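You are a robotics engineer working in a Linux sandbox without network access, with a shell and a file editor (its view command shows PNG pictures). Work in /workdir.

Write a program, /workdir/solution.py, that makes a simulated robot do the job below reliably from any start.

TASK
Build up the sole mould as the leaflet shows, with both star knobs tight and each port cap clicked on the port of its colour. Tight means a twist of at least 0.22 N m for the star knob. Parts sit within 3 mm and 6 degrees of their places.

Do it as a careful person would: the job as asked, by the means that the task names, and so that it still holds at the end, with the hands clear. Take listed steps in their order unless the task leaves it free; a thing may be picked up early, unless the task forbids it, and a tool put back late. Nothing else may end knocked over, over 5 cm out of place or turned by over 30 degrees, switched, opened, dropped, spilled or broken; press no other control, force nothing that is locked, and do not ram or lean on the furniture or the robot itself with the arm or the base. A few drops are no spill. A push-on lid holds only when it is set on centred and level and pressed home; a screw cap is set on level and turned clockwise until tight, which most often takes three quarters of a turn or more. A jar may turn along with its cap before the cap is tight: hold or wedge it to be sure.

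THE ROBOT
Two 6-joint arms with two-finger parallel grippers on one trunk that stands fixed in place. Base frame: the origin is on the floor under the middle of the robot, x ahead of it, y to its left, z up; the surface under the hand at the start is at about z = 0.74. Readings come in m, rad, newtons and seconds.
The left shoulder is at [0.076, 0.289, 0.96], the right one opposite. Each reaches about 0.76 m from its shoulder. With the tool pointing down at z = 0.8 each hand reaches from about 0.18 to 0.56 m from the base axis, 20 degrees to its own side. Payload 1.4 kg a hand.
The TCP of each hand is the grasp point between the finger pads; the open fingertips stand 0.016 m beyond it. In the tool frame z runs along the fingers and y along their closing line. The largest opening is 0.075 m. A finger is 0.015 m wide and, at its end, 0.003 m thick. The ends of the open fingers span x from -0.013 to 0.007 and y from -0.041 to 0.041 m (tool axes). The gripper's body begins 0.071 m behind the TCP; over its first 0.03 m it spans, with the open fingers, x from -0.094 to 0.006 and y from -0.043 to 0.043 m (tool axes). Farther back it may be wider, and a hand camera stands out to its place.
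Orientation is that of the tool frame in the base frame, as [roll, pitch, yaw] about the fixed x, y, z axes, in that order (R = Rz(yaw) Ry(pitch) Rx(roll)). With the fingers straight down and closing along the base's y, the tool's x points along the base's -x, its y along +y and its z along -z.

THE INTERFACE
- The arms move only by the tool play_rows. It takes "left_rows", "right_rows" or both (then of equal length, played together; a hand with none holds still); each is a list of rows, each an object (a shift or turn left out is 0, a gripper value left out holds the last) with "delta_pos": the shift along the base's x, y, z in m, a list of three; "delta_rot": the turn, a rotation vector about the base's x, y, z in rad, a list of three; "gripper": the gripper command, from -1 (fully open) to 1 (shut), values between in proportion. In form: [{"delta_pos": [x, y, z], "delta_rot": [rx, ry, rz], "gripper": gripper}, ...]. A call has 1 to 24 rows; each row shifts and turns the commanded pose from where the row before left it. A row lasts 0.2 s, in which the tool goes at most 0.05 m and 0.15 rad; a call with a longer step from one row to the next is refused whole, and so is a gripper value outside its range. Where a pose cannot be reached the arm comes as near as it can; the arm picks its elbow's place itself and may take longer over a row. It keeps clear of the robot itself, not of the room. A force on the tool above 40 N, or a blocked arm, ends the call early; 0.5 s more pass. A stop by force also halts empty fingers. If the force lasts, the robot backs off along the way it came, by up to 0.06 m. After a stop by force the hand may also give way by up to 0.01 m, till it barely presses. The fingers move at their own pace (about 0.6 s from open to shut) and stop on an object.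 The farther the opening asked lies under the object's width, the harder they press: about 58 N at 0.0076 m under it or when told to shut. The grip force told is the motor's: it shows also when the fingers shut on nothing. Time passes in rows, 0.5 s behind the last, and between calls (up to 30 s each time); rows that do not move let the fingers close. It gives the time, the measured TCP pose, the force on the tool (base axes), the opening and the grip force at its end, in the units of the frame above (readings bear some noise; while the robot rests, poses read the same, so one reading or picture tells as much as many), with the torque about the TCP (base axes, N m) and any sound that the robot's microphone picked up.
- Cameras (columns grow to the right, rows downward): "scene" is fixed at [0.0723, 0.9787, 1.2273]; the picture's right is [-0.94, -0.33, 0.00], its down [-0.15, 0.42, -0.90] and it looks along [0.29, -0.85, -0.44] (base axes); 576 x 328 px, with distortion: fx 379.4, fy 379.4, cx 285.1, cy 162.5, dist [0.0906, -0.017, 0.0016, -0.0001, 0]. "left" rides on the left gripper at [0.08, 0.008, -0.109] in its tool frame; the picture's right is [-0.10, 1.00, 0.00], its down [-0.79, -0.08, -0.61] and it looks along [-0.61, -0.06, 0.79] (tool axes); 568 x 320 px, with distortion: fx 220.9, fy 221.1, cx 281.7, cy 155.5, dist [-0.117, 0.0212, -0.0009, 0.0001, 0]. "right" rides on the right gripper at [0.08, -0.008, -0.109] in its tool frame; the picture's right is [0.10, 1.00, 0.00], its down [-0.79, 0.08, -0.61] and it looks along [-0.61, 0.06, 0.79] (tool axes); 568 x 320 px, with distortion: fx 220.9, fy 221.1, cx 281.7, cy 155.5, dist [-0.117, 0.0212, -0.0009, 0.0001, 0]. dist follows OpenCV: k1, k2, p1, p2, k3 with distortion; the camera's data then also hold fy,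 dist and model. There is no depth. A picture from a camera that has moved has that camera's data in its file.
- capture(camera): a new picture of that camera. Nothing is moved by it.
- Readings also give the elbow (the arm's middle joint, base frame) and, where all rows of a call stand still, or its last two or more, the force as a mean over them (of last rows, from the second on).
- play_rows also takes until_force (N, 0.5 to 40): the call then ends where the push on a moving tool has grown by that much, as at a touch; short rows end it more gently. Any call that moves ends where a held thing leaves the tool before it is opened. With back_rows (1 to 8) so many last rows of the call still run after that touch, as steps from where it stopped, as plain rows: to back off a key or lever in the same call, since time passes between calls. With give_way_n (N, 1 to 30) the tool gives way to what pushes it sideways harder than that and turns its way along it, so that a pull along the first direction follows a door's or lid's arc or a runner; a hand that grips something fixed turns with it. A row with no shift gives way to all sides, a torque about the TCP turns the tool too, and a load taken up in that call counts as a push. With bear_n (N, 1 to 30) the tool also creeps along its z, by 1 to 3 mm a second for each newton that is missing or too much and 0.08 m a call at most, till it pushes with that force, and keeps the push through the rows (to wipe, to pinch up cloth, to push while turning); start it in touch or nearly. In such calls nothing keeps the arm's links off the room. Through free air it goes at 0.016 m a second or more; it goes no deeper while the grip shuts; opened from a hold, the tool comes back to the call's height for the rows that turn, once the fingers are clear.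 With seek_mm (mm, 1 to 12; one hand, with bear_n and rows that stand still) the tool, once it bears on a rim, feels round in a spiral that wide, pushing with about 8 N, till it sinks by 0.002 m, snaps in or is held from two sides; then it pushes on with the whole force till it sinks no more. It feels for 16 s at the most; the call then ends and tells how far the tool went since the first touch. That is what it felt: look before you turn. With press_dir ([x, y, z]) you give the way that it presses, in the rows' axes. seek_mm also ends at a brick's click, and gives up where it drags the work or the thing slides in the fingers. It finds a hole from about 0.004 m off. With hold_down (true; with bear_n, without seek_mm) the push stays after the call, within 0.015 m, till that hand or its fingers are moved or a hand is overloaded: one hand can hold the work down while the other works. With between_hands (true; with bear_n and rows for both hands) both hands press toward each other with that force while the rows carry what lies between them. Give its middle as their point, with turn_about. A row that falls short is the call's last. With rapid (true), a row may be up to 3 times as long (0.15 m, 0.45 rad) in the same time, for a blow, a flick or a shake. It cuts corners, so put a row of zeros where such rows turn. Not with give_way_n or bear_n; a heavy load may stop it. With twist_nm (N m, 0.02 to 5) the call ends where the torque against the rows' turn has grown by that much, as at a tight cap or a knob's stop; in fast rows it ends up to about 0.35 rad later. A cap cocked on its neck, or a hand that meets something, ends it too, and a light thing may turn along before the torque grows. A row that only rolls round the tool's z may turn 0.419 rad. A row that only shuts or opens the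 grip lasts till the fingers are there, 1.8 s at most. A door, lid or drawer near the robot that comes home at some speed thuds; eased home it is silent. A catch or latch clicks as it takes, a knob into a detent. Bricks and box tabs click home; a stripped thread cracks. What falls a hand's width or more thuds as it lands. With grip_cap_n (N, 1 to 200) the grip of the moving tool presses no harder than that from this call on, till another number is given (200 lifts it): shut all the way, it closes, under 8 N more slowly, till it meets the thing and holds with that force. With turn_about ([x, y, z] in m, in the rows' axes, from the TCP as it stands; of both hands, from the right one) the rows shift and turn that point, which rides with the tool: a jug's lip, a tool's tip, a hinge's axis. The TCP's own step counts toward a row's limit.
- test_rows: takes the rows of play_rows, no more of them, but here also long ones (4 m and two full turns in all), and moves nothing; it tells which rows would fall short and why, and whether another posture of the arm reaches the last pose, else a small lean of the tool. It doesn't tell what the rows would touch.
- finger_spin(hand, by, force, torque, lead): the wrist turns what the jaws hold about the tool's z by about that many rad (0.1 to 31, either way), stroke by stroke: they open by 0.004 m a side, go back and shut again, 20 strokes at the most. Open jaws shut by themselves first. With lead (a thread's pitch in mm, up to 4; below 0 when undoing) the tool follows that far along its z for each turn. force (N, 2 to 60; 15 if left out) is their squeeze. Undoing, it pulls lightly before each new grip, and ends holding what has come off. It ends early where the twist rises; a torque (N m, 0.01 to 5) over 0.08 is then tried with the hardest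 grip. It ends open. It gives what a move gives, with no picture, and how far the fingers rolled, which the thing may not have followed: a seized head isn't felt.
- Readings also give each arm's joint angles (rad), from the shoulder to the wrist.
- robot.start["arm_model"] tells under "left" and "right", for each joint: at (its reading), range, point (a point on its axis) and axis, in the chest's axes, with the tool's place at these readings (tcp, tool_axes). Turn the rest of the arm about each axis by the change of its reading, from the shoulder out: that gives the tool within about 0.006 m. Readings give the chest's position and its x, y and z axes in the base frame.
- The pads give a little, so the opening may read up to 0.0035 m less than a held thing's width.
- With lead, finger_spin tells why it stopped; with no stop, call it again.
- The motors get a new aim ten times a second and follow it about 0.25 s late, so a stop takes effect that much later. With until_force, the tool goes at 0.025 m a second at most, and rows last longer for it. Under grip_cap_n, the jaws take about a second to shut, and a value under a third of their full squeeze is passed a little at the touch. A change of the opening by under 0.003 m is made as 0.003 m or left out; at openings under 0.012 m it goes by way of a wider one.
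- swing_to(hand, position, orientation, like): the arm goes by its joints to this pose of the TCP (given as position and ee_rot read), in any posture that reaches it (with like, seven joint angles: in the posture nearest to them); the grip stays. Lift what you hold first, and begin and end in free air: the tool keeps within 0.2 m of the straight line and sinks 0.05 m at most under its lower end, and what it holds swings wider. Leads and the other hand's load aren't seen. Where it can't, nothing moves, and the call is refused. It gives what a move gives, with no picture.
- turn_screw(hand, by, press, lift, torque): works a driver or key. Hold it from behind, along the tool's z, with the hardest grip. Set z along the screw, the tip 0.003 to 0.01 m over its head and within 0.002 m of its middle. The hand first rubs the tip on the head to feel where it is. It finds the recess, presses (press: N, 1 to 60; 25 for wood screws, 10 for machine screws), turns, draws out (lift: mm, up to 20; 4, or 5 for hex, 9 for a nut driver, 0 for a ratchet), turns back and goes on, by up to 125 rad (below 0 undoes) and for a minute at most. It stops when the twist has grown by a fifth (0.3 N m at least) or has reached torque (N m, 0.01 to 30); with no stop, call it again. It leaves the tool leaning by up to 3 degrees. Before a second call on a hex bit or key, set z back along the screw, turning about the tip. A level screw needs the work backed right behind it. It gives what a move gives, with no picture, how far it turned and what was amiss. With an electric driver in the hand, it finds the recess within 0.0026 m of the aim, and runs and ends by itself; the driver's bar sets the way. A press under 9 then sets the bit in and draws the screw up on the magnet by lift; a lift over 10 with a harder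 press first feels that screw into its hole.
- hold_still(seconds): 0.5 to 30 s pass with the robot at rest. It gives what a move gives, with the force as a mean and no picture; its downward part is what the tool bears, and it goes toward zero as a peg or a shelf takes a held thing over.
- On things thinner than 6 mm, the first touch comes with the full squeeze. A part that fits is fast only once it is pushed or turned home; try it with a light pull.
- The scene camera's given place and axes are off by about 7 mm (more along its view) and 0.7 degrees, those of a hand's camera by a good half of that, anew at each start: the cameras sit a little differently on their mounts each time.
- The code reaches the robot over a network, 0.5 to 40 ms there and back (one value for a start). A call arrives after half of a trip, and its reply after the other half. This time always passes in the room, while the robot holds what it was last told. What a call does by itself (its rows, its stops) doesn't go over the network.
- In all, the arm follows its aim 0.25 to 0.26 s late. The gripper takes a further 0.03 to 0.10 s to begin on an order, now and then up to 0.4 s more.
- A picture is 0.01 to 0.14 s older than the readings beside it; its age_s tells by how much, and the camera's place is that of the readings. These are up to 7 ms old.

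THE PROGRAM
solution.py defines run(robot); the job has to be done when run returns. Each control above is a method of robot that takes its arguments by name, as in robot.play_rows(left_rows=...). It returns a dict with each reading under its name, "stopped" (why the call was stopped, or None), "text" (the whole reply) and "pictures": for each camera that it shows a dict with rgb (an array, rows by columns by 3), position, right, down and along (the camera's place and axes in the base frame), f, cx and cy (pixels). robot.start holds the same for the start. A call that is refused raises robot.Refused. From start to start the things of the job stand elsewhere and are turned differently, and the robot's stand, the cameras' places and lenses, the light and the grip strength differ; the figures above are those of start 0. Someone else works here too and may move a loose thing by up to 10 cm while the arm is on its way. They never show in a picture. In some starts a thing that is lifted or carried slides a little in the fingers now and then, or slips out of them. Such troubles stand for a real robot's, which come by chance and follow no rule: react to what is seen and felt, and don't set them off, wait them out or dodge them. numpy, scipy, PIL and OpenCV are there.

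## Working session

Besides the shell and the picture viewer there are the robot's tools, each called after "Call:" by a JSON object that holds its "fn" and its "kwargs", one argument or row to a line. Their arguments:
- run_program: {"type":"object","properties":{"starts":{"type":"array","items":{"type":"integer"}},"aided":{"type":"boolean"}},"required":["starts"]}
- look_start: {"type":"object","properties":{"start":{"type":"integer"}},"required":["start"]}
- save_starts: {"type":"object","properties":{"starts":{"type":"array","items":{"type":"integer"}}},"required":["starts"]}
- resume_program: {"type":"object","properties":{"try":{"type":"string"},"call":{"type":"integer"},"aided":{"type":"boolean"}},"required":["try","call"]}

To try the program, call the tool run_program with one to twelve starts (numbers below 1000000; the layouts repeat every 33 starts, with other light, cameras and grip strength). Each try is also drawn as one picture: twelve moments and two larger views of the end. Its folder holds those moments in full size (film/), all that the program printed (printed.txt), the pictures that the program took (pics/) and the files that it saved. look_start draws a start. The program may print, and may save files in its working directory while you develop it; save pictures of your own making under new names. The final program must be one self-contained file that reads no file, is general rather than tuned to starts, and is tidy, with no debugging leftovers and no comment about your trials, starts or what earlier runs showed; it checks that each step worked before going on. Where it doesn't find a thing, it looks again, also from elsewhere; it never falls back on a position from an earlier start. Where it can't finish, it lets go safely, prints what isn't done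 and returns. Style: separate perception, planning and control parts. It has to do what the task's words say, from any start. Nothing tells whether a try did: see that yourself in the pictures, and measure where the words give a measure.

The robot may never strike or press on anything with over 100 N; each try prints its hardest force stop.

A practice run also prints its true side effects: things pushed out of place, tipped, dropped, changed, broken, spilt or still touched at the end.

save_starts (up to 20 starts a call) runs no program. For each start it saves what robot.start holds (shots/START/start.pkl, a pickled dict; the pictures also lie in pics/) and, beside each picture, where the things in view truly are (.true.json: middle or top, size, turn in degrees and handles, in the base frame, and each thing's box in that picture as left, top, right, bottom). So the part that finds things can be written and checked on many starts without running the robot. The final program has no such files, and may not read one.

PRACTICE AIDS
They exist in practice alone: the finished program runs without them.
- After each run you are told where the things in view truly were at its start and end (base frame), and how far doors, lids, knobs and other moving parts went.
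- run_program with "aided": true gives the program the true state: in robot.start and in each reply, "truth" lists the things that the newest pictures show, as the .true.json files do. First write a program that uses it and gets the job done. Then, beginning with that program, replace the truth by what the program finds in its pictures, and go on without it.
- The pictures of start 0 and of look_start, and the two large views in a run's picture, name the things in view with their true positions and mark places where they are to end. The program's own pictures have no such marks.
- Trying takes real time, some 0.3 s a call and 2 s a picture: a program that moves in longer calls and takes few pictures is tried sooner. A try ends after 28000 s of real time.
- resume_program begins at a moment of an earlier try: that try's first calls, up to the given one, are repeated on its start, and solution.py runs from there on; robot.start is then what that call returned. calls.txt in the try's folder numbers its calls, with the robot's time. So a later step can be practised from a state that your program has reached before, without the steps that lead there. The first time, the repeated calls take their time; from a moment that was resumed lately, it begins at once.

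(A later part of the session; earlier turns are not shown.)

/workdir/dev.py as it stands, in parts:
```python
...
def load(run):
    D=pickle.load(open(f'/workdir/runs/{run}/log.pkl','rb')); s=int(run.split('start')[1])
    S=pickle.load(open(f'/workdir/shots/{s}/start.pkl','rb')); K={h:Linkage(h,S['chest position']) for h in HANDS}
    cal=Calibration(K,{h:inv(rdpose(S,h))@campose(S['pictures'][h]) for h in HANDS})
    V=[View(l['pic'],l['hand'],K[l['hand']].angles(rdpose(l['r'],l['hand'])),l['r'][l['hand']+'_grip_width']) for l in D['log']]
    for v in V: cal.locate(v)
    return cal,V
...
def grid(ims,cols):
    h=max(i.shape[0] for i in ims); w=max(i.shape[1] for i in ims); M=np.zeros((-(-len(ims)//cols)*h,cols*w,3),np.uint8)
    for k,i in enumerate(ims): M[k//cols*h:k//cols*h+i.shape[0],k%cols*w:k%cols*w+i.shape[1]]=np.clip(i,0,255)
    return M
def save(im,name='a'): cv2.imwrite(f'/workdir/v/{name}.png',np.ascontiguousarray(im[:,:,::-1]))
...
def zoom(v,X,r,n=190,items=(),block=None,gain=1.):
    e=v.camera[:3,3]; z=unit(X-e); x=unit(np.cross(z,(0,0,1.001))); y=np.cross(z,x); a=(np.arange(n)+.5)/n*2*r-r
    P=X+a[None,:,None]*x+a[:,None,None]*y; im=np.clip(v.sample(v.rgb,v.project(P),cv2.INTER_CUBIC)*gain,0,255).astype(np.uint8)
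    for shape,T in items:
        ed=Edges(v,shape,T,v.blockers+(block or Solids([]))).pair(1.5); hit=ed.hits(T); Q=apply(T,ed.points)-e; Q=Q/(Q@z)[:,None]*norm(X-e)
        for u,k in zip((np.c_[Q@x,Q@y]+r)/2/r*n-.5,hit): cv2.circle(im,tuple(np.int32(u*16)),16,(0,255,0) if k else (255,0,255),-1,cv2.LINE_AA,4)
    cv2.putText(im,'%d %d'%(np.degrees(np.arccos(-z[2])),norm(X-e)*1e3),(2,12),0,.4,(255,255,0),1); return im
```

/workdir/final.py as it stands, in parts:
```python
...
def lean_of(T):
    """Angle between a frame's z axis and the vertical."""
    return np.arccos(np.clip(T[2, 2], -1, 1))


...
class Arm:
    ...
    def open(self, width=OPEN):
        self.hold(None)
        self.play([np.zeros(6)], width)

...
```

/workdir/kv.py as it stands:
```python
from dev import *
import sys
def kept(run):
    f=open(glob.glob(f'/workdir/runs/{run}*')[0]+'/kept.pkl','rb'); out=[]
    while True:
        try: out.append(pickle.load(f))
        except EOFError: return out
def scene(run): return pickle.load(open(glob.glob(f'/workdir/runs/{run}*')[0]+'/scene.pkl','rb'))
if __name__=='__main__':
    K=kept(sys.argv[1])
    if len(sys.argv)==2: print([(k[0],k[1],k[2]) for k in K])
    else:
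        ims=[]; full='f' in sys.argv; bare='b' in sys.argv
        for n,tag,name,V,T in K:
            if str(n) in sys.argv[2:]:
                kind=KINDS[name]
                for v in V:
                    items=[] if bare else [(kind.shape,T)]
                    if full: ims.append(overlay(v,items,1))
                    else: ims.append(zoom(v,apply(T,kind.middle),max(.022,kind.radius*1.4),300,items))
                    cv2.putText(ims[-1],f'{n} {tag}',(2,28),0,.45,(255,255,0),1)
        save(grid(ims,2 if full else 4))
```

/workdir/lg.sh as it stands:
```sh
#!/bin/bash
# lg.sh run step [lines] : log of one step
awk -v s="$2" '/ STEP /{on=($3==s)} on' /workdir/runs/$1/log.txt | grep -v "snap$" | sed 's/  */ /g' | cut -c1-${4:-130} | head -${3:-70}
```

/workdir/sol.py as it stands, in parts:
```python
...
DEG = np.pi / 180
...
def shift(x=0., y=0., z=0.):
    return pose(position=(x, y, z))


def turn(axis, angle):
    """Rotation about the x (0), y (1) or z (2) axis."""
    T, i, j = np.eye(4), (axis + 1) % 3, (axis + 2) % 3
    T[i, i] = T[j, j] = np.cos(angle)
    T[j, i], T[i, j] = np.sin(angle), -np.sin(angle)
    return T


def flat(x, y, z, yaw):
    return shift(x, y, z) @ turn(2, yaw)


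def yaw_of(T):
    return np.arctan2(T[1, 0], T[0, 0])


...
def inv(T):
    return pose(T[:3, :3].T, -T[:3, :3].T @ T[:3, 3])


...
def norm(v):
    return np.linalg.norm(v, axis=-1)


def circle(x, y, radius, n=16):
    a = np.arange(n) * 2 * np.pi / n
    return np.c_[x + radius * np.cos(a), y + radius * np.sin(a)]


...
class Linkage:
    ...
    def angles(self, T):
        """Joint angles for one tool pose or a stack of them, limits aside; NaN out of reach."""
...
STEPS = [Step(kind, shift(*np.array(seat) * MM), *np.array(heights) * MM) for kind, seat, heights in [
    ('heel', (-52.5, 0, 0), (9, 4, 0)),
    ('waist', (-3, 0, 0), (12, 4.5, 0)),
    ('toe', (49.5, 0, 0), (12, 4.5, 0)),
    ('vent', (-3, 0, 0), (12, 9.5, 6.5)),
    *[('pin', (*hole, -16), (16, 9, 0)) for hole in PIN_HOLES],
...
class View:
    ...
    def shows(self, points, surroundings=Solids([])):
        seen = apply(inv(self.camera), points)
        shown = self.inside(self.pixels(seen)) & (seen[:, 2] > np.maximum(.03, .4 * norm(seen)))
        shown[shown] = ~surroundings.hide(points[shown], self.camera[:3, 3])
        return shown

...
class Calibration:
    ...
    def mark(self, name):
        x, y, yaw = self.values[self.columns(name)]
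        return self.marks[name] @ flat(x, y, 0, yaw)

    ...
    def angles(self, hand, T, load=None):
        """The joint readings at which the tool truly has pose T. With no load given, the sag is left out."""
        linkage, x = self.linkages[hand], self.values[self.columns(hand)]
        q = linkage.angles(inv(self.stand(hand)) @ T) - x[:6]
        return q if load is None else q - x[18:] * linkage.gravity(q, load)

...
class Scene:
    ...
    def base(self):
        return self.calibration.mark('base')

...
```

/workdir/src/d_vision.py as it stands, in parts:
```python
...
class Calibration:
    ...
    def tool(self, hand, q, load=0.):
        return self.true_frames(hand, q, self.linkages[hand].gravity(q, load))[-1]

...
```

```bash
cd /workdir && cat > a1.py <<'E'
from kv import *
np.set_printoptions(precision=2,suppress=True,linewidth=200)
for n,tag,name,V,T in kept('044_start86'):
    if tag=='hand' and n>900: print(n,V[0].hand,V[0].posture if hasattr(V[0],'posture') else V[0].__dict__.keys(), V[0].tool[:3,3], np.degrees(np.arccos(-V[0].tool[2,2])))
E
python a1.py; grep -n "^\[10[2-9][0-9]\]\|^\[11" runs/044_start86/log.txt | grep -v index | head -20; tail -5 runs/044_start86/log.txt; cat src/d_vision.py | sed -n '/^class Calibration/,$p'
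```

```text
923 left dict_keys(['rgb', 'focal', 'centre', 'lens', 'size', 'hand', 'reading', 'width', 'load', 'tool', 'camera', 'blockers', 'white', 'base']) [ 0.52 -0.03  0.8 ] 29.009925412832597
927 left dict_keys(['rgb', 'focal', 'centre', 'lens', 'size', 'hand', 'reading', 'width', 'load', 'tool', 'camera', 'blockers', 'white', 'base']) [0.6  0.16 0.85] 29.463236327096922
930 left dict_keys(['rgb', 'focal', 'centre', 'lens', 'size', 'hand', 'reading', 'width', 'load', 'tool', 'camera', 'blockers', 'white', 'base']) [0.6  0.16 0.84] 30.137448655577998
968 right dict_keys(['rgb', 'focal', 'centre', 'lens', 'size', 'hand', 'reading', 'width', 'load', 'tool', 'camera', 'blockers', 'white', 'base']) [ 0.54 -0.15  0.8 ] 21.596567116380914
972 right dict_keys(['rgb', 'focal', 'centre', 'lens', 'size', 'hand', 'reading', 'width', 'load', 'tool', 'camera', 'blockers', 'white', 'base']) [0.39 0.11 0.86] 22.62555137723659
976 right dict_keys(['rgb', 'focal', 'centre', 'lens', 'size', 'hand', 'reading', 'width', 'load', 'tool', 'camera', 'blockers', 'white', 'base']) [0.39 0.11 0.84] 22.09391476533573
996 right dict_keys(['rgb', 'focal', 'centre', 'lens', 'size', 'hand', 'reading', 'width', 'load', 'tool', 'camera', 'blockers', 'white', 'base']) [0.39 0.11 0.84] 22.213068295038358
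1012 right dict_keys(['rgb', 'focal', 'centre', 'lens', 'size', 'hand', 'reading', 'width', 'load', 'tool', 'camera', 'blockers', 'white', 'base']) [0.39 0.11 0.83] 19.57614538794711
5:[113]   before 0.97 paint 0.65 [-0.9 -0.1  0.  -0.2 -0.1  0. ]
6:[118]   at grasp [-0.2  0.7  0.1 -0.   0.2 -0. ]
7:[119]   width 0.0447 0.0445
431:[1022]     pull 1.4744269236335317 -56.01363332161039 [-2.7, -5.8, -6.7]
432:[1023]   fitted True 7.5
433:[1025] out of reach for the right arm.
566:[1025] Traceback (most recent call last):
580:[1027] END ['knob', 'knob', 'red cap', 'blue cap'] real 1698 cpu 102 MB 207
  File "/workdir/sol.py", line 2539, in install
    raise Trouble(f'the {part.name} does not go onto its seat')
sol.Trouble: the knob does not go onto its seat

[1027] END ['knob', 'knob', 'red cap', 'blue cap'] real 1698 cpu 102 MB 207
class Calibration:
    """Where the arms and their cameras truly are, found from pictures of the landmarks.

    Per arm it estimates six joint offsets, the arm's mounting, the camera's mounting and the
    joints' sag per torque; per landmark its place on the table.
    """
    ARM_DOUBT = np.r_[[.05] * 6, [.012] * 3, [.025] * 3, [.004] * 3, [.008] * 3, 1e-5, .002, .003, .008, .008, 1e-5]
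    MARK_DOUBT = np.array([.015, .015, .05])
    MARKS = ('base', 'parts board', 'plates board')

    def __init__(self, linkages, mounts):
        self.linkages, self.mounts = linkages, mounts
        self.doubt = np.r_[self.ARM_DOUBT, self.ARM_DOUBT, np.tile(self.MARK_DOUBT, len(self.MARKS))]
        self.values = np.zeros(len(self.doubt))
        self.covariance = np.diag(self.doubt ** 2)
        self.prior = self.values, np.diag(self.doubt ** -2)
        self.marks, self.sightings = {}, []

    def columns(self, name):
        first = 24 * HANDS.index(name) if name in HANDS else 48 + 3 * self.MARKS.index(name)
        return slice(first, first + (24 if name in HANDS else 3))

    def mark(self, name):
        x, y, yaw = self.values[self.columns(name)]
        return self.marks[name] @ flat(x, y, 0, yaw)

    def mount(self, hand):
        """The camera's pose in the tool frame."""
        return self.mounts[hand] @ from_twist(self.values[self.columns(hand)][12:18])

    def stand(self, hand):
        origin = shift(*self.linkages[hand].origin)
        return origin @ from_twist(self.values[self.columns(hand)][6:12]) @ inv(origin)

    def true_frames(self, hand, q, torque):
        x, stand = self.values[self.columns(hand)], self.stand(hand)
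        return [stand @ F for F in self.linkages[hand].frames(q + x[:6] + x[18:] * torque)]

    def tool(self, hand, q, load=0.):
        return self.true_frames(hand, q, self.linkages[hand].gravity(q, load))[-1]

    def angles(self, hand, T, load=None):
        """The joint readings at which the tool truly has pose T. With no load given, the sag is left out."""
        linkage, x = self.linkages[hand], self.values[self.columns(hand)]
        q = linkage.angles(inv(self.stand(hand)) @ T) - x[:6]
        return q if load is None else q - x[18:] * linkage.gravity(q, load)

    def locate(self, view):
        view.tool = self.tool(view.hand, view.reading, view.load)
        view.camera = view.tool @ self.mount(view.hand)
        view.blockers = gripper_shape(view.width).solids.placed(view.tool, 1.5 * MM)

    def predict(self, hand, q, torque, name):
        """A landmark's pose in the camera frame, its slope by the estimates, and its noise."""
        J, own = np.zeros((6, len(self.values))), self.columns(hand)
        if name == 'fingers':
            J[:, own][:, 12:18] = -adjoint(self.mount(hand))
            return inv(self.mount(hand)), J, spread(.1, .05)
        linkage, frames, mark = self.linkages[hand], self.true_frames(hand, q, torque), self.mark(name)
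        camera, joints = frames[-1] @ self.mount(hand), linkage.twists(frames)
        J[:, own] = -adjoint(inv(mark)) @ np.c_[joints, adjoint(shift(*linkage.origin)), adjoint(camera), joints * torque]
        J[:, self.columns(name)] = np.eye(6)[:, [0, 1, 5]]
        A = adjoint(inv(mark) @ frames[-1])
        return inv(camera) @ mark, J, A @ PICTURE_NOISE @ A.T

    def doubt_of(self, view, name):
        """The covariance of a landmark's pose as this view should show it."""
        _, J, noise = self.predict(view.hand, view.reading, self.linkages[view.hand].gravity(view.reading, view.load), name)
        return J @ self.covariance @ J.T + noise

    def add(self, view, name, fit):
        torque = self.linkages[view.hand].gravity(view.reading, view.load)
        self.sightings.append((view.hand, view.reading, torque, name, inv(view.camera) @ fit.pose, fit.information))

    def solve(self, rounds=2, robust=True):
        for _ in range(rounds):
            H = self.prior[1]
            b = H @ (self.values - self.prior[0])
            for hand, q, torque, name, seen, information in self.sightings:
                expected, J, noise = self.predict(hand, q, torque, name)
                miss = to_twist(inv(seen) @ expected)
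                W = np.linalg.solve(np.eye(6) + information @ noise, information)
                W = W / (1 + robust * (miss @ W @ miss) / 20)
                H, b = H + J.T @ W @ J, b + J.T @ W @ miss
            self.covariance = np.linalg.inv(H)
            self.values = self.values - self.covariance @ b

    def carry_on(self, drift):
        """Folds all sightings into the prior, and lets the estimates drift by that share of their first doubt."""
        self.covariance = self.covariance + np.diag((drift * self.doubt) ** 2)
        self.prior, self.sightings = (self.values, np.linalg.inv(self.covariance)), []
```

```bash
cd /workdir && cat > a1.py <<'E'
from kv import *
np.set_printoptions(precision=2,suppress=True,linewidth=200)
for n,tag,name,V,T in kept('044_start86'):
    if tag=='hand' and n>900: print(n,V[0].hand,V[0].reading, V[0].tool[:3,3], np.degrees(np.arccos(-V[0].tool[2,2])))
E
python a1.py; grep -n "^10[012][0-9] \|^9[789][0-9] " runs/044_start86/calls.txt | cut -c1-200 | tail -8; cat src/a_geometry.py | head -70
```

```text
923 left [-0.64  0.96  1.14  0.46 -0.08 -0.16] [ 0.52 -0.03  0.8 ] 29.009925412832597
927 left [-0.27  0.88  1.09  0.64 -0.23 -0.41] [0.6  0.16 0.85] 29.463236327096922
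930 left [-0.27  0.9   1.11  0.59 -0.23 -0.42] [0.6  0.16 0.84] 30.137448655577998
968 right [0.32 0.89 1.27 0.61 0.02 0.11] [ 0.54 -0.15  0.8 ] 21.596567116380914
972 right [ 0.87  0.94  0.93  0.92 -0.2  -0.49] [0.39 0.11 0.86] 22.62555137723659
976 right [ 0.88  0.94  1.    0.86 -0.19 -0.48] [0.39 0.11 0.84] 22.09391476533573
996 right [ 0.88  0.95  1.    0.85 -0.19 -0.48] [0.39 0.11 0.84] 22.213068295038358
1012 right [ 0.88  1.02  0.89  0.94 -0.18 -0.47] [0.39 0.11 0.83] 19.57614538794711
1020:1020 1271.5 s play_rows
1021:1021 1273.2 s play_rows
1022:1022 1274.9 s play_rows
1023:1023 1276.6 s play_rows
1024:1024 1277.3 s play_rows
1025:1025 1278.5 s play_rows
1026:1026 1284.2 s play_rows
1027:1027 1287.7 s play_rows
"""Builds up the sole mould with two arms and their hand cameras.

The file has five parts: geometry, models (robot and mould), perception, planning and control,
followed by the job itself. Lengths are metres unless multiplied by MM; poses are 4x4 matrices.
"""
import contextlib
import copy
import functools
import itertools
from collections import defaultdict, namedtuple

import cv2
import numpy as np
from scipy.interpolate import CubicSpline
from scipy.spatial import ConvexHull
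from scipy.spatial.transform import Rotation

MM = 1e-3
DEG = np.pi / 180
HANDS = ('left', 'right')
TABLE = 0.74


class Trouble(Exception):
    """A step did not work out."""


# ======================================================================================
# Geometry
# ======================================================================================

def pose(rotation=np.eye(3), position=(0, 0, 0)):
    T = np.eye(4)
    T[:3, :3], T[:3, 3] = rotation, position
    return T


def shift(x=0., y=0., z=0.):
    return pose(position=(x, y, z))


def turn(axis, angle):
    """Rotation about the x (0), y (1) or z (2) axis."""
    T, i, j = np.eye(4), (axis + 1) % 3, (axis + 2) % 3
    T[i, i] = T[j, j] = np.cos(angle)
    T[j, i], T[i, j] = np.sin(angle), -np.sin(angle)
    return T


def flat(x, y, z, yaw):
    return shift(x, y, z) @ turn(2, yaw)


def yaw_of(T):
    return np.arctan2(T[1, 0], T[0, 0])


def lean_of(T):
    """Angle between a frame's z axis and the vertical."""
    return np.arccos(np.clip(T[2, 2], -1, 1))


def inv(T):
    return pose(T[:3, :3].T, -T[:3, :3].T @ T[:3, 3])


def apply(T, points):
    return np.asarray(points, float) @ T[:3, :3].T + T[:3, 3]
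```

```bash
cd /workdir && cat > a1.py <<'E'
from kv import *
np.set_printoptions(precision=2,suppress=True,linewidth=200)
S=scene('044_start86'); c=S.calibration
for n,tag,name,V,T in kept('044_start86'):
    if tag=='hand' and n in(976,1012):
        v=V[0]; print(n,v.reading)
        seat=S.base@STEPS[15].seat
        g=inv(T)@v.tool
        T0=flat(*seat[:2,3],seat[2,3]+.007,yaw_of(T))
        for a in (0,20,35,50,70):
            print(a,c.angles('right',T0@turn(2,-a*DEG)@g,0),c.angles('right',T0@turn(2,-a*DEG)@g), c.angles('right',shift(z=.04)@T0@turn(2,-a*DEG)@g))
print(c.values[24:48])
E
python a1.py; grep  "^98[0-9] \|^100[0-9] " runs/044_start86/texts.txt | cut -c1-330 
```

```text
976 [ 0.88  0.94  1.    0.86 -0.19 -0.48]
0 [ 0.88  0.96  1.01  0.83 -0.19 -0.48] [ 0.88  0.97  1.01  0.84 -0.19 -0.48] [ 0.88  0.95  0.89  0.98 -0.19 -0.49]
20 [ 0.89  0.94  1.06  0.76 -0.06 -0.14] [ 0.89  0.94  1.06  0.77 -0.06 -0.14] [ 0.89  0.91  0.95  0.9  -0.06 -0.14]
35 [0.91 0.94 1.06 0.76 0.04 0.12] [0.91 0.94 1.06 0.76 0.04 0.12] [0.9  0.92 0.95 0.9  0.04 0.12]
50 [0.92 0.96 1.02 0.8  0.15 0.37] [0.92 0.96 1.02 0.81 0.14 0.37] [0.92 0.94 0.91 0.94 0.14 0.37]
70 [0.93 1.01 0.9  0.93 0.26 0.72] [0.93 1.02 0.91 0.93 0.26 0.72] [0.93 1.01 0.77 1.08 0.26 0.72]
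1012 [ 0.88  1.02  0.89  0.94 -0.18 -0.47]
0 [ 0.88  1.01  0.9   0.92 -0.18 -0.47] [ 0.88  1.02  0.91  0.93 -0.18 -0.47] [ 0.88  1.01  0.77  1.08 -0.18 -0.47]
20 [ 0.89  0.98  0.96  0.85 -0.06 -0.12] [ 0.89  0.99  0.97  0.85 -0.06 -0.12] [ 0.89  0.97  0.84  1.   -0.06 -0.12]
35 [0.9  0.98 0.97 0.84 0.03 0.13] [0.9  0.99 0.97 0.84 0.03 0.13] [0.9  0.97 0.84 0.99 0.03 0.13]
50 [0.91 1.   0.94 0.87 0.12 0.39] [0.91 1.   0.94 0.88 0.12 0.39] [0.91 0.99 0.81 1.02 0.12 0.39]
70 [0.92 1.04 0.84 0.98 0.23 0.74] [0.92 1.05 0.85 0.98 0.23 0.74] [0.92 1.05 0.69 1.14 0.23 0.74]
[ 0.    0.02 -0.01 -0.01 -0.02 -0.1  -0.01 -0.    0.   -0.   -0.02 -0.01  0.   -0.    0.   -0.01  0.   -0.    0.    0.    0.    0.01  0.02 -0.  ]
980 play_rows [('right_rows', 1)] None F[-6.2, -8.0, -1.5] M[0.17, -0.05, 0.04] w0.0321 | 
981 play_rows [('right_rows', 3)] None F[2.5, 4.4, 2.4] M[-0.05, -0.03, -0.02] w0.0321 | 
982 play_rows [('right_rows', 4)] None F[-1.4, -2.2, 3.1] M[-0.05, 0.02, -0.01] w0.0321 | 
983 play_rows [('right_rows', 5)] None F[3.2, 3.2, 6.8] M[-0.14, 0.01, 0.04] w0.0321 | 
984 play_rows [('right_rows', 9)] None F[-4.3, -5.0, 2.8] M[0.01, 0.05, 0.07] w0.0321 | 
985 play_rows [('right_rows', 6)] None F[-3.4, -4.6, 0.1] M[0.05, 0.0, 0.01] w0.0321 | 
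986 play_rows [('right_rows', 6)] None F[5.5, 8.1, 0.5] M[-0.03, 0.09, 0.07] w0.0321 | 
987 play_rows [('right_rows', 6)] None F[-1.8, -2.3, 0.8] M[0.03, -0.02, -0.05] w0.0321 | 
988 play_rows [('right_rows', 24)] None F[1.9, 2.4, -0.6] M[0.03, -0.04, -0.06] w0.0319 | 
989 play_rows [('right_rows', 1)] None F[-0.5, -1.2, -1.8] M[-0.01, 0.0, -0.05] w0.0319 | 
1000 play_rows [('right_rows', 1)] None F[3.8, 5.0, -0.2] M[0.02, 0.08, 0.07] w0.0319 | 
1001 play_rows [('right_rows', 3)] None F[-4.3, -5.3, 0.7] M[0.22, -0.1, 0.07] w0.0319 | 
1002 play_rows [('right_rows', 4)] None F[0.9, 0.2, 4.4] M[0.07, 0.04, 0.04] w0.0319 | 
1003 play_rows [('right_rows', 5)] None F[-2.5, -3.3, 5.1] M[0.07, 0.02, 0.0] w0.0319 | 
1004 play_rows [('right_rows', 9)] None F[-6.8, -10.0, 1.1] M[1.09, 0.02, 0.06] w0.0319 | 
1005 play_rows [('right_rows', 6)] None F[-2.6, -6.0, -1.3] M[1.06, 0.07, 0.01] w0.0321 | 
1006 play_rows [('right_rows', 6)] None F[-1.9, -3.3, -3.2] M[0.98, 0.02, -0.03] w0.0321 | right hand out of reach, approached as far as the arm can: row 4 (row 4: the arm can't take that pose from this posture; short by 0.004 m and 0.0 rad)
1007 play_rows [('right_rows', 5)] None F[-4.0, -6.8, 0.0] M[1.27, -0.07, -0.02] w0.0321 | 
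1008 play_rows [('right_rows', 24)] None F[0.1, 1.5, 0.1] M[-0.2, 0.21, -0.09] w0.0319 | 
1009 play_rows [('right_rows', 1)] None F[0.4, 1.5, 0.4] M[-0.27, 0.17, -0.07] w0.0319 | 
```

```bash
cd /workdir && cat > solution.py <<'E'
def run(robot):
    s=robot.start
    for k in ('right_joint angles','right_position','right_ee_rot','right_wrist_force','right_moment'): print(k,s[k])
E
./lg.sh 044_start90 0 30 150; ./lg.sh 044_start90 1 50 150; grep -n "red\|slipp" runs/044_start90/log.txt | head -30 | cut -c1-150
```

```text
[98] STEP 0 heel t 78.3
[105] inspect heel ['0.94', '0.90'] paint 0.69 ends 0.0 lean 17 [-0.1 0.2 -0.6]
[105] heel right tight False cost 4.6 tilt 10 touch [ 0. 0. 13.]
[108] before 0.84 paint 0.87 [ 0.1 -0. 0.1 -0. 0.3 -0.1]
[113] at grasp [ 0.7 -0.9 0.5 0.1 0. -0.3]
[114] width 0.0461 0.0465
[117] in hand 1 0.91 p0.84 e0.0 [-0.6 0.2 0.2 -0.8 0.2 -1.2] base None
[117] true-est (tool axes) [1. 0.3 1. ] tilt 17 est 16.6
[120] in hand 1 0.97 p0.27 e0.0 [-0.2 0.1 0.2 -0. 0.1 0.2] base [ 1.1 0.5 -0.2]
[120] true-est (tool axes) [ 0.9 -0.9 0.1] tilt 1 est 0.6
[122] lower 0 N [-0.7 0.1 0.7 0.1 0.1 -0.1] 0.9
[123] lower 0 N [-0.4 0.5 -1. 0.1 0.1 -0. ] -0.8
[124] lower 0 N [-0.4 0.6 -0.9 0.1 0.1 -0. ] -0.9
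[135] inspect heel ['0.92', '0.96'] paint 0.86 ends 0.0 lean 0 [ 0. 0.6 -0.3]
[135] heel left tight False cost 0.7 tilt 0 touch [ 0. 0. 13.]
[140] before 0.82 paint 0.85 [ 0.3 -0.4 0. -0.1 0.1 0. ]
[144] at grasp [ 0.4 0.2 0.7 0. -0.2 0.1]
[145] width 0.0444 0.0445
[149] in hand 1 0.97 p0.67 e0.0 [-0.5 -0.2 -0.1 0.2 -0.7 0.1] base None
[149] true-est (tool axes) [ 1.3 1. -0.6] tilt 1 est 1.4
[154] in hand 1 0.92 p0.39 e0.0 [ 0.1 0. -0.2 -0. -0.4 -0.2] base [-0.3 0.3 -0.1]
[154] true-est (tool axes) [ 0.9 0.5 -1.2] tilt 1 est 1.2
[157] in hand 1 0.92 p0.42 e0.0 [ 0. 0. -0.1 -0.1 0. -0.1] base [-0.3 0.2 -0. ]
[157] true-est (tool axes) [ 0.4 0.1 -1.1] tilt 1 est 0.3
[161] over seat [ 0.4 0.8 1.8 -0.1 0.1 0.1]
[162] lower 0 N [ 0.6 -0.4 7.6 -0.1 -0.2 0. ] -1.4
[163] lower 0 N [ 0.5 -1.2 4.8 0.1 -0.5 -0.1] -1.2
[164] lower 0 N [ 0.6 -1.3 -0.7 0. -0.5 -0.1] -0.4
[165] lower 0 N [ 0.4 -1. -0.7 -0. -0.3 -0.1] -0.7
[165] fitted True -0.7
[174] STEP 1 waist t 191.6
[181] inspect waist ['0.87', '0.87'] paint 0.75 ends 0.0 lean 0 [ 0.4 -1. 0.3]
[181] waist right tight False cost 4.3 tilt 0 touch [ 0. 0. 11.]
[186] before 0.90 paint 0.77 [ 0.4 0.4 -0.3 -0. -0.1 -0. ]
[190] at grasp [-0.4 -0. 0.4 0.1 0.1 0. ]
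[191] width 0.0514 0.052000000000000005
[195] in hand 1 0.94 p0.46 e0.0 [-0.1 0. -0.3 -0.3 -0.7 -0.3] base None
[195] true-est (tool axes) [-0.8 -2.4 0.7] tilt 1 est 1.2
[199] in hand 1 0.25 p0.56 e0.0 [0.4 0.2 0.2 0. 0.2 0.9] base None
[199] true-est (tool axes) [ 5.4 1.4 -0.3] tilt 1 est 1.5
[201] lower 0 N [-0.4 -0.8 0.6 0. 0.2 0.4] -1.3
[202] lower 0 N [-1.1 -0.4 0.3 0.1 0.1 0.4] -1.8
[213] inspect waist ['0.88', '0.42'] paint 0.77 ends 0.0 lean 0 [-3. 4.4 -0.1]
[213] gone red cap
[213] waist left tight False cost 0.7 tilt 0 touch [ 0. 0. 13.]
[217] before 0.91 paint 0.66 [ 0.7 -0.6 -0.1 0.1 0.1 0. ]
[222] at grasp [-0.3 -0.2 0.7 -0.1 -0.1 -0.1]
[223] width 0.0514 0.052000000000000005
[226] in hand 1 0.96 p0.55 e0.0 [ 0.2 -0.1 -0.1 -0. -0.2 0.1] base None
[226] true-est (tool axes) [-0.8 1.8 0.6] tilt 1 est 0.5
[230] in hand 1 0.89 p0.52 e0.0 [-0. -0. -0. -0.1 -0.1 0. ] base [-0.1 -0. 0.2]
[230] true-est (tool axes) [ 0.5 0.2 -0.2] tilt 0 est 0.4
[233] in hand 1 0.94 p0.49 e0.0 [ 0. 0. -0. -0.1 0.1 -0. ] base [-0.3 0.2 -0.2]
[233] true-est (tool axes) [ 0. -0. -0.9] tilt 0 est 0.4
[236] over seat [ 0.2 0.1 2. -0. -0.1 -0.1]
[237] lower 0 N [ 1.8 0.9 11.3 -0.1 -0.4 0.1] -2.1
[238] lower 0 N [ 1.9 0.6 11.1 -0.1 -0.4 -0. ] -3.3
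[239] lower 2 N [ 1.7 0.9 8.6 -0.1 -0.5 -0. ] -4.1
[240] lower 2 N [ 1.7 1.3 8.3 -0.1 -0.5 0.1] -5.1
[241] lower 4 N [ 0.6 0.4 -0.6 -0.2 0.1 -0. ] -3.6
[242] lower 4 N [ 1.2 0.4 -0.9 -0.2 -0.1 -0. ] -5.5
[242] fitted True -0.9
[250] on seat 2 0.96 paint 0.83 ends 0.0 height -0.6
[251] TRUE waist [-3. -0.4 6. ] z [ 0. 12.] tilt 0 yaw 0.0
48:[213]   gone red cap
320:[751] the part has slipped out.
381:[888] the part has slipped out.
544:[1408] STEP 16 red cap t 1818.4
545:[1543]   inspect red cap ['0.50'] paint 0.08 ends -0.1 lean 90 [ 5.2 13.5 34.7]
546:[1549]   inspect red cap ['0.35'] paint 0.11 ends 1.0 lean 90 [-7.4 10.1  2.7]
547:[1657]   inspect red cap ['0.47'] paint 0.40 ends 0.0 lean 90 [ 13.6   6.9 -42.1]
548:[1661]   inspect red cap ['0.27'] paint 0.17 ends 0.9 lean 90 [-11.6   6.5  -9.7]
549:[1669]   inspect red cap ['0.33'] paint 0.18 ends 1.0 lean 90 [-8.9  3.6  3.1]
565:sol.Lost: the red cap is not to be seen
567:[1671] END ['red cap', 'blue cap'] real 2995 cpu 134 MB 214
```

Call:
{"fn": "resume_program", "kwargs": {
  "try": "runs/044_start86",
  "call": 1004
}}

```text
start 86: the program ran to its end; ended at 1250 s after 0 calls; force stops 0; side effects: md knob1 is still touched; picture: runs/045_start86/film.png
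truly, at the start (base frame, m): mould base middle [0.5, 0.147, 0.775], turned -165.0 degrees; outer side ring middle [0.362, 0.509, 0.76], turned -73.0 degrees; inner side ring middle [0.473, 0.457, 0.76], turned -93.0 degrees; core plate middle [0.58, 0.452, 0.774], turned -93.0 degrees; heel insert middle [0.367, -0.016, 0.753], turned 137.0 degrees; waist insert middle [0.412, -0.15, 0.754], turned -90.0 degrees; toe insert middle [0.431, -0.246, 0.754], turned 152.0 degrees; vent plug middle [0.431, -0.051, 0.755], turned 29.0 degrees; guide pin middle [0.615, -0.05, 0.777], turned -90.0 degrees; guide pin middle [0.615, -0.092, 0.777], turned -90.0 degrees; guide pin middle [0.615, -0.134, 0.777], turned -90.0 degrees; guide pin middle [0.615, -0.176, 0.777], turned -90.0 degrees; sprue bush middle [0.55, -0.25, 0.759], turned 20.0 degrees; clamp collar middle [0.501, -0.11, 0.752], turned 74.0 degrees; clamp collar middle [0.353, -0.163, 0.752], turned 53.0 degrees; star knob middle [0.532, -0.029, 0.76], turned -60.0 degrees
truly, at the end (base frame, m): mould base middle [0.5, 0.147, 0.775], turned -165.0 degrees; outer side ring middle [0.493, 0.174, 0.774], turned -165.0 degrees; inner side ring middle [0.508, 0.12, 0.774], turned -165.0 degrees; core plate middle [0.5, 0.147, 0.8], turned -165.0 degrees; heel insert middle [0.55, 0.161, 0.768], turned -165.0 degrees; waist insert middle [0.503, 0.148, 0.768], turned -165.0 degrees; toe insert middle [0.454, 0.134, 0.768], turned -165.0 degrees; vent plug middle [0.503, 0.148, 0.769], turned -151.0 degrees; guide pin middle [0.412, 0.167, 0.775], turned -64.0 degrees; guide pin middle [0.434, 0.086, 0.775], turned -108.0 degrees; sprue bush middle [0.452, 0.135, 0.797], turned 96.0 degrees; clamp collar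 middle [0.61, 0.176, 0.798], turned 115.0 degrees; clamp collar middle [0.392, 0.118, 0.798], turned -145.0 degrees; star knob middle [0.609, 0.176, 0.822], turned -91.0 degrees; star knob middle [0.391, 0.118, 0.822], turned -91.0 degrees; red port cap middle [0.497, -0.229, 0.757], turned 123.0 degrees
right_joint angles [0.918, 1.122, 0.0, 0.686, 1.11, 1.777, 0.756]
right_position [0.3872, 0.1198, 0.8314]
right_ee_rot [3.134, 0.302, -3.004]
right_wrist_force [-5.6, -10.5, 2.0]
right_moment [1.12, 0.05, 0.11]
```

```bash
cd /workdir && cp final.py solution.py && python - <<'E'
from kv import *
np.set_printoptions(precision=3,suppress=True,linewidth=200)
for n in (98,174):
    d=pickle.load(open(f'runs/044_start90/snap{n}.pkl','rb'))
    print(n,[(p.name,None if p.spot is None else p.spot.round(3).tolist(), None if p.pose is None else round(lean_of(p.pose)/DEG)) for p in d['scene'].parts if 'cap' in p.name or p.name in('heel','waist','toe')])
E
ls runs/044_start90 | head -30; grep -c . runs/044_start90/texts.txt; grep -n "heard" runs/044_start90/texts.txt | cut -c1-220 | head
```

```text
98 [('heel', [0.288, 0.064, 0.753], 17), ('waist', [0.355, 0.002, 0.754], 0), ('toe', [0.36, -0.097, 0.753], 0), ('red cap', [0.296, -0.041, 0.757], 90), ('blue cap', [0.478, -0.037, 0.757], 90)]
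174 [('heel', [0.478, 0.308, 0.768], 0), ('waist', [0.355, 0.002, 0.754], 0), ('toe', [0.36, -0.097, 0.753], 0), ('red cap', [0.296, -0.041, 0.757], 90), ('blue cap', [0.478, -0.037, 0.757], 90)]
calls.txt
film
film.png
kept.pkl
log.txt
pics
printed.txt
scene.pkl
snap1031.pkl
snap1087.pkl
snap1133.pkl
snap1401.pkl
snap1408.pkl
snap174.pkl
snap251.pkl
snap351.pkl
snap394.pkl
snap444.pkl
snap574.pkl
snap624.pkl
snap674.pkl
snap680.pkl
snap734.pkl
snap816.pkl
snap867.pkl
snap979.pkl
snap98.pkl
solution.py
texts.txt
1376
85:115 play_rows [('right_rows', 5)] None F[0.1, 1.2, -3.0] M[0.01, -0.05, -0.02] w0.0461 | heard: thud, thud
```

```bash
cd /workdir && grep -n "capture" runs/044_start90/calls.txt | sed -n 26,40p; sed -n 78,88p runs/044_start90/texts.txt | cut -c1-200; python kv.py 044_start90 105 108 117 f
```

```text
94:94 74.8 s capture
98:98 78.3 s capture
102:102 113.1 s capture
105:105 117.3 s capture
108:108 121.1 s capture
117:117 129.0 s capture
120:120 132.3 s capture
131:131 142.1 s capture
135:135 147.7 s capture
140:140 156.9 s capture
149:149 165.0 s capture
154:154 172.7 s capture
157:157 175.0 s capture
170:170 185.4 s capture
173:173 191.6 s capture
107 play_rows [('right_rows', 1)] None F[-0.2, 1.9, 0.1] M[-0.01, 0.02, -0.03] w0.065 | 
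109 play_rows [('right_rows', 2)] None F[0.8, 3.9, -0.8] M[-0.04, 0.04, 0.01] w0.065 | 
110 play_rows [('right_rows', 3)] None F[0.2, -0.6, 0.5] M[-0.02, 0.04, 0.02] w0.065 | 
111 play_rows [('right_rows', 1)] None F[-0.2, -0.3, 0.9] M[0.03, 0.04, 0.04] w0.065 | 
112 play_rows [('right_rows', 1)] None F[-0.9, -3.6, 1.1] M[0.04, 0.01, 0.0] w0.065 | 
113 play_rows [('right_rows', 1)] None F[-1.7, -5.5, 1.9] M[0.03, -0.03, 0.01] w0.065 | 
114 play_rows [('right_rows', 1), ('grip_cap_n', 60)] None F[0.1, 0.2, 0.5] M[-0.06, 0.01, -0.01] w0.0461 | 
115 play_rows [('right_rows', 5)] None F[0.1, 1.2, -3.0] M[0.01, -0.05, -0.02] w0.0461 | heard: thud, thud
116 play_rows [('right_rows', 1)] None F[0.8, 0.4, -2.0] M[0.04, -0.06, 0.02] w0.0461 | 
118 play_rows [('right_rows', 9)] None F[0.6, 0.9, -0.9] M[-0.06, -0.02, -0.03] w0.0461 | 
119 play_rows [('right_rows', 1)] None F[-1.1, -1.0, -1.2] M[-0.01, 0.0, 0.02] w0.0461 | 
```

View /workdir/v/a.png

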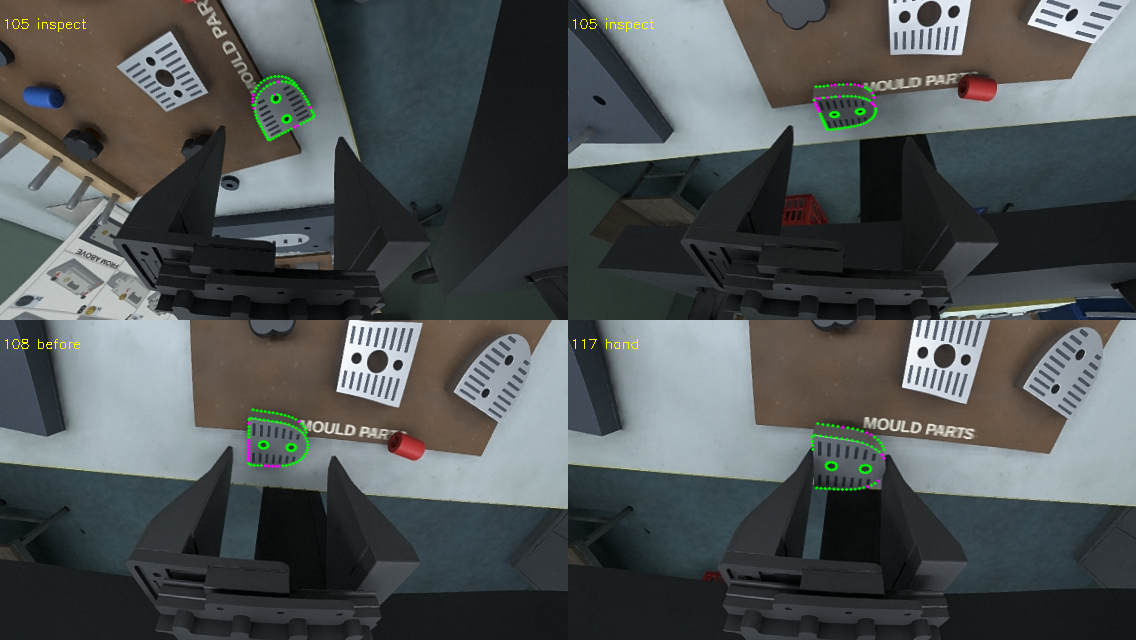

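```bash
cd /workdir && cat > a2.py <<'E'
from kv import *
np.set_printoptions(precision=3,suppress=True,linewidth=200)
K=kept('044_start90'); ims=[]
P=np.array([.296,-.041,.757])
for n,tag,name,V,T in K:
    if n>120 or tag=='truth': continue
    for i,v in enumerate(V):
        if v.shows(P[None],v.blockers).all() and norm(v.camera[:3,3]-P)<.36:
            im=zoom(v,P,.06,220,[]); cv2.putText(im,f'{n} {tag} {i}',(2,28),0,.45,(255,255,0),1); cv2.circle(im,(110,110),2,(0,255,0),-1); ims.append(im)
save(grid(ims[:20],5))
E
python a2.py; ls shots | tr '\n' ' '; python - <<'E'
import json,glob
for f in glob.glob('/workdir/shots/24/pics/*.true.json'):
    d=json.load(open(f)); d=d['things'] if isinstance(d,dict) else d
    print(f,[(t['name'],t['centre'],t.get('tilt')) for t in d if 'cap' in t['name'] or 'heel' in t['name'] or 'board' in t['name']])
E
```

```text
0 1 10 11 12 13 14 15 16 17 18 19 2 20 21 22 23 24 25 26 27 28 29 3 30 31 32 33 34 35 4 5 6 7 8 9 /workdir/shots/24/pics/000_scene.true.json [('heel insert', [0.295, 0.061, 0.753], 18)]
/workdir/shots/24/pics/000_right.true.json [('heel insert', [0.295, 0.061, 0.753], 18)]
/workdir/shots/24/pics/000_left.true.json [('heel insert', [0.295, 0.061, 0.753], 18)]
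```

View /workdir/v/a.png

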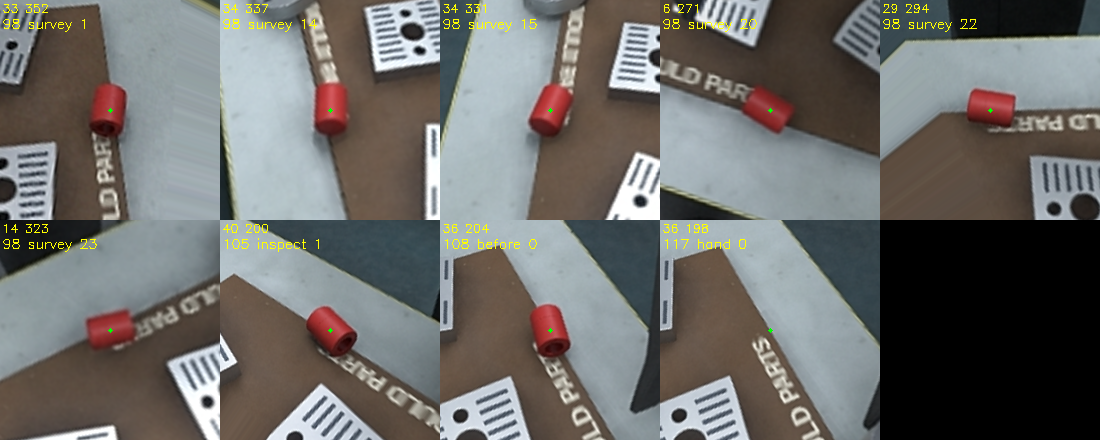

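```bash
cd /workdir && ls runs | tr '\n' ' '; for r in runs/*_start24 runs/*_start57; do [ -f $r/log.txt ] && { echo $r; grep -n "red cap" $r/log.txt | head -5 | cut -c1-160; grep -n heard $r/texts.txt | cut -c1-30,100-200 | head -5; ./lg.sh $(basename $r) 0 8; }; done; sed -n 108,118p runs/044_start90/calls.txt
```

```text
002_start1 004_start0 005_start33 006_start0 007_start0 008_start15 008_start18 008_start5 009_start15 010_start0 010_start5 011_start0 012_start17 012_start2 012_start23 012_start26 012_start29 012_start31 012_start32 012_start6 013_start0 014_start0 014_start33 015_start0 015_start26 016_start0 017_start0 018_start2 018_start5 019_start0 020_start0 020_start1 020_start3 020_start4 021_start0 021_start1 021_start3 021_start4 022_start0 023_start0 024_start0 025_start0 026_start10 026_start11 026_start12 026_start13 026_start14 026_start7 026_start8 026_start9 027_start14 028_start14 029_start10 029_start11 029_start12 029_start13 029_start16 029_start19 029_start20 029_start7 029_start8 029_start9 030_start16 031_start15 031_start17 031_start19 031_start2 031_start20 031_start23 031_start25 031_start26 031_start29 031_start31 031_start6 031_start9 032_start0 032_start1 032_start15 032_start17 032_start21 032_start22 032_start24 032_start27 032_start28 032_start29 032_start30 032_start6 033_start28 034_start28 035_start17 036_start36 036_start37 036_start38 036_start40 036_start41 036_start42 036_start43 036_start44 036_start45 036_start46 036_start47 036_start68 037_start47 038_start47 039_start47 040_start47 041_start47 042_start47 043_start69 043_start70 044_start81 044_start82 044_start83 044_start84 044_start85 044_start86 044_start87 044_start88 044_start89 044_start90 044_start91 044_start92 045_start86 runs/032_start24
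38:[190]   gone red cap
535:[1369] STEP 16 red cap t 1753.9
536:[1391]   inspect red cap ['0.99', '0.99'] paint 0.98 ends 0.2 lean 90 [0.4 0.1 0. ]
537:[1395]   inspect red cap ['0.95', '0.96'] paint 0.98 ends 0.9 lean 90 [ 0.4  0.2 -0. ]
538:[1395] red cap left tight False cost 8.3 tilt 23 touch [ 0.  0. 11.]
1220:1452 play_rows [('left_rod: snap
1272:1514 play_rows [('left_rod: snap
[101] STEP 0 heel t 83.0
[109] inspect heel ['0.95', '0.95'] paint 0.76 ends 0.0 lean 18 [-0.3 0.2 -0.4]
[109] heel right tight False cost 4.5 tilt 11 touch [ 0. 0. 13.]
[113] before 0.82 paint 0.86 [ 0.2 -0. 0.2 -0. 0.2 0.1]
[118] at grasp [ 0. -0.1 0.3 0.1 0.1 0.2]
[119] width 0.046 0.0465
[122] in hand 1 0.95 p0.88 e0.0 [-0.4 0.3 0.1 -1.5 -0.7 -0.6] base None
[122] true-est (tool axes) [1.8 0.9 0.6] tilt 17 est 16.5
108 121.1 s capture
109 122.0 s play_rows
110 123.2 s play_rows
111 123.9 s play_rows
112 124.6 s play_rows
113 125.3 s play_rows
114 126.7 s play_rows
115 128.2 s play_rows
116 129.0 s play_rows
117 129.0 s capture
118 131.6 s play_rows
```

```bash
cd /workdir && ./lg.sh 044_start91 14 60 170;  grep -n "heard\|left the tool" runs/044_start91/texts.txt | cut -c1-250 | tail
```

```text
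[1117] STEP 14 knob t 1422.0
[1124] inspect knob ['0.65', '0.66'] paint 0.96 ends 0.0 lean 0 [0.4 1.2 0.1]
[1124] knob right tight False cost 4.1 tilt 15 touch [0. 0. 3.]
[1128] before 0.85 paint 0.99 [ 0.9 0.6 0. -0. 0. -0.3]
[1131] at grasp [-0.4 0.1 -0.7 -0.3 -0.1 -0. ]
[1132] width 0.0328 0.034100000000000005
[1135] in hand 1 0.58 p0.97 e0.0 [-0.3 0.5 -0. -0.1 -0.2 0.3] base [ 0.2 -0.2 -0. ]
[1135] true-est (tool axes) [ 0.3 -0.6 -0.1] tilt 1 est 1.6
[1140] in hand 1 0.93 p0.99 e0.0 [-0.1 0.4 0.2 -0. -0.1 -0.3] base [-0.5 -0.4 -0.5]
[1140] true-est (tool axes) [-0.4 -2.8 0.5] tilt 1 est 0.8
[1142] lower 0 N [ 0. -0.5 0. -0.1 -0.3 -0.1] -0.0
[1143] lower 0 N [-0.3 -0.8 -0.3 -0.1 -0.3 -0.1] -1.2
[1155] inspect knob ['0.86', '0.85'] paint 0.94 ends 0.0 lean 0 [ 2.5 1. -0.3]
[1155] knob left tight False cost 0.7 tilt 15 touch [0. 0. 3.]
[1160] before 0.86 paint 0.96 [ 1.3 0.1 0.1 -0. 0. -0.1]
[1163] at grasp [ 0. 0.1 0.4 -0.2 0.1 0. ]
[1164] width 0.0328 0.035
[1167] in hand 1 0.88 p0.75 e0.0 [ 0.2 0.2 -0.3 -0. 0.3 0.1] base [ 0.1 -0.2 0.3]
[1167] true-est (tool axes) [-0.2 -0.4 -1.1] tilt 1 est 0.8
[1168] the part has slipped out.
[1193] inspect knob [] None
[1200] inspect knob [] None
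[1207] inspect knob [] None
[1215] inspect knob [] None
[1221] inspect knob [] None
[1244] inspect knob ['0.37'] paint 0.46 ends 0.0 lean 56 [-5.6 5.7 26.5]
[1249] inspect knob [] None
[1256] inspect knob [] None
[1264] inspect knob [] None
[1272] inspect knob ['0.34'] paint 0.42 ends 0.0 lean 62 [-4.8 7.7 -0.8]
[1277] inspect knob [] None
[1285] inspect knob ['0.37'] paint 0.49 ends 0.0 lean 51 [2.5 2.1 3.9]
[1290] inspect knob [] None
[1394] inspect knob [] None
[1401] inspect knob ['0.48'] paint 0.39 ends 0.0 lean 52 [11.4 3.6 11.4]
[1410] inspect knob [] None
[1418] inspect knob [] None
[1425] inspect knob [] None
[1532] inspect knob ['0.44'] paint 0.53 ends 0.0 lean 51 [ 7.5 0.1 -1.9]
[1535] inspect knob ['0.34'] paint 0.58 ends 0.0 lean 52 [ 7.6 1.4 -3.4]
[1538] inspect knob [] None
[1545] inspect knob [] None
[1553] inspect knob ['0.32'] paint 0.45 ends 0.0 lean 58 [-2. 6.8 20.2]
[1560] inspect knob [] None
[1569] inspect knob [] None
[1569] Traceback (most recent call last):
 File "/workdir/devrun.py", line 69, in full
 try: stage()
 ~~~~~^^
 File "/workdir/sol.py", line 2604, in build
 self.install(*done[name][-1])
 ~~~~~~~~~~~~^^^^^^^^^^^^^^^^^
 File "/workdir/devrun.py", line 50, in install
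 Job.install(s,part,step); s.truly(step.kind)
 ~~~~~~~~~~~^^^^^^^^^^^^^
 File "/workdir/sol.py", line 2530, in install
 self.locate(part, step)
 ~~~~~~~~~~~^^^^^^^^^^^^
 File "/workdir/sol.py", line 2264, in locate
 raise Lost(f'the {part.name} is not to be seen')
958:1168 play_rows [('left_rows', 23)] stopped in row 16 (left hand): the held thing left the tool; the commanded pose is now the measured one F[2.0, -0.5, 1.1] M[0.02, 0.03, 0.05] w0.0 | heard: thud, thud stopped in row 16 (left hand): the held thin
959:1169 play_rows [('left_rows', 1)] None F[0.0, -0.2, 0.6] M[0.01, -0.02, 0.04] w0.012 | heard: thud, thud
```

```bash
cd /workdir && cat > a3.py <<'E'
from kv import *
np.set_printoptions(precision=3,suppress=True,linewidth=200)
K=kept('044_start91'); S=scene('044_start91')
print('base',S.base[:3,3],yaw_of(S.base)/DEG,[ (n,S.calibration.mark(n)[:2,3]) for n in S.calibration.marks]); print(S.table)
for n,tag,name,V,T in K:
    if 1150<n<1200 and tag!='truth': print(n,tag,T[:3,3],V[0].hand,V[0].tool[:3,3])
E
python a3.py; python kv.py 044_start91 1167 1186 1185 1187 1184 f b
```

```text
base [0.529 0.097 0.762] -90.38296830977609 [('base', array([0.529, 0.097])), ('parts board', array([ 0.492, -0.203])), ('plates board', array([0.493, 0.427]))]
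[[-1.     0.     0.285]
 [-1.     0.014  0.29 ]
 [-0.    -1.    -0.46 ]
 [ 0.     1.    -0.705]
 [ 0.017  1.    -0.713]
 [ 1.    -0.    -0.775]]
1155 inspect [ 0.35  -0.001  0.74 ] right [0.415 0.022 0.818]
1160 before [ 0.352 -0.001  0.74 ] left [ 0.347 -0.005  0.803]
1167 hand [0.35  0.002 0.774] left [0.348 0.    0.795]
1185 near [0.395 0.217 0.75 ] left [0.404 0.136 0.828]
1193 inspect [0.486 0.252 0.757] left [0.476 0.258 0.819]
```

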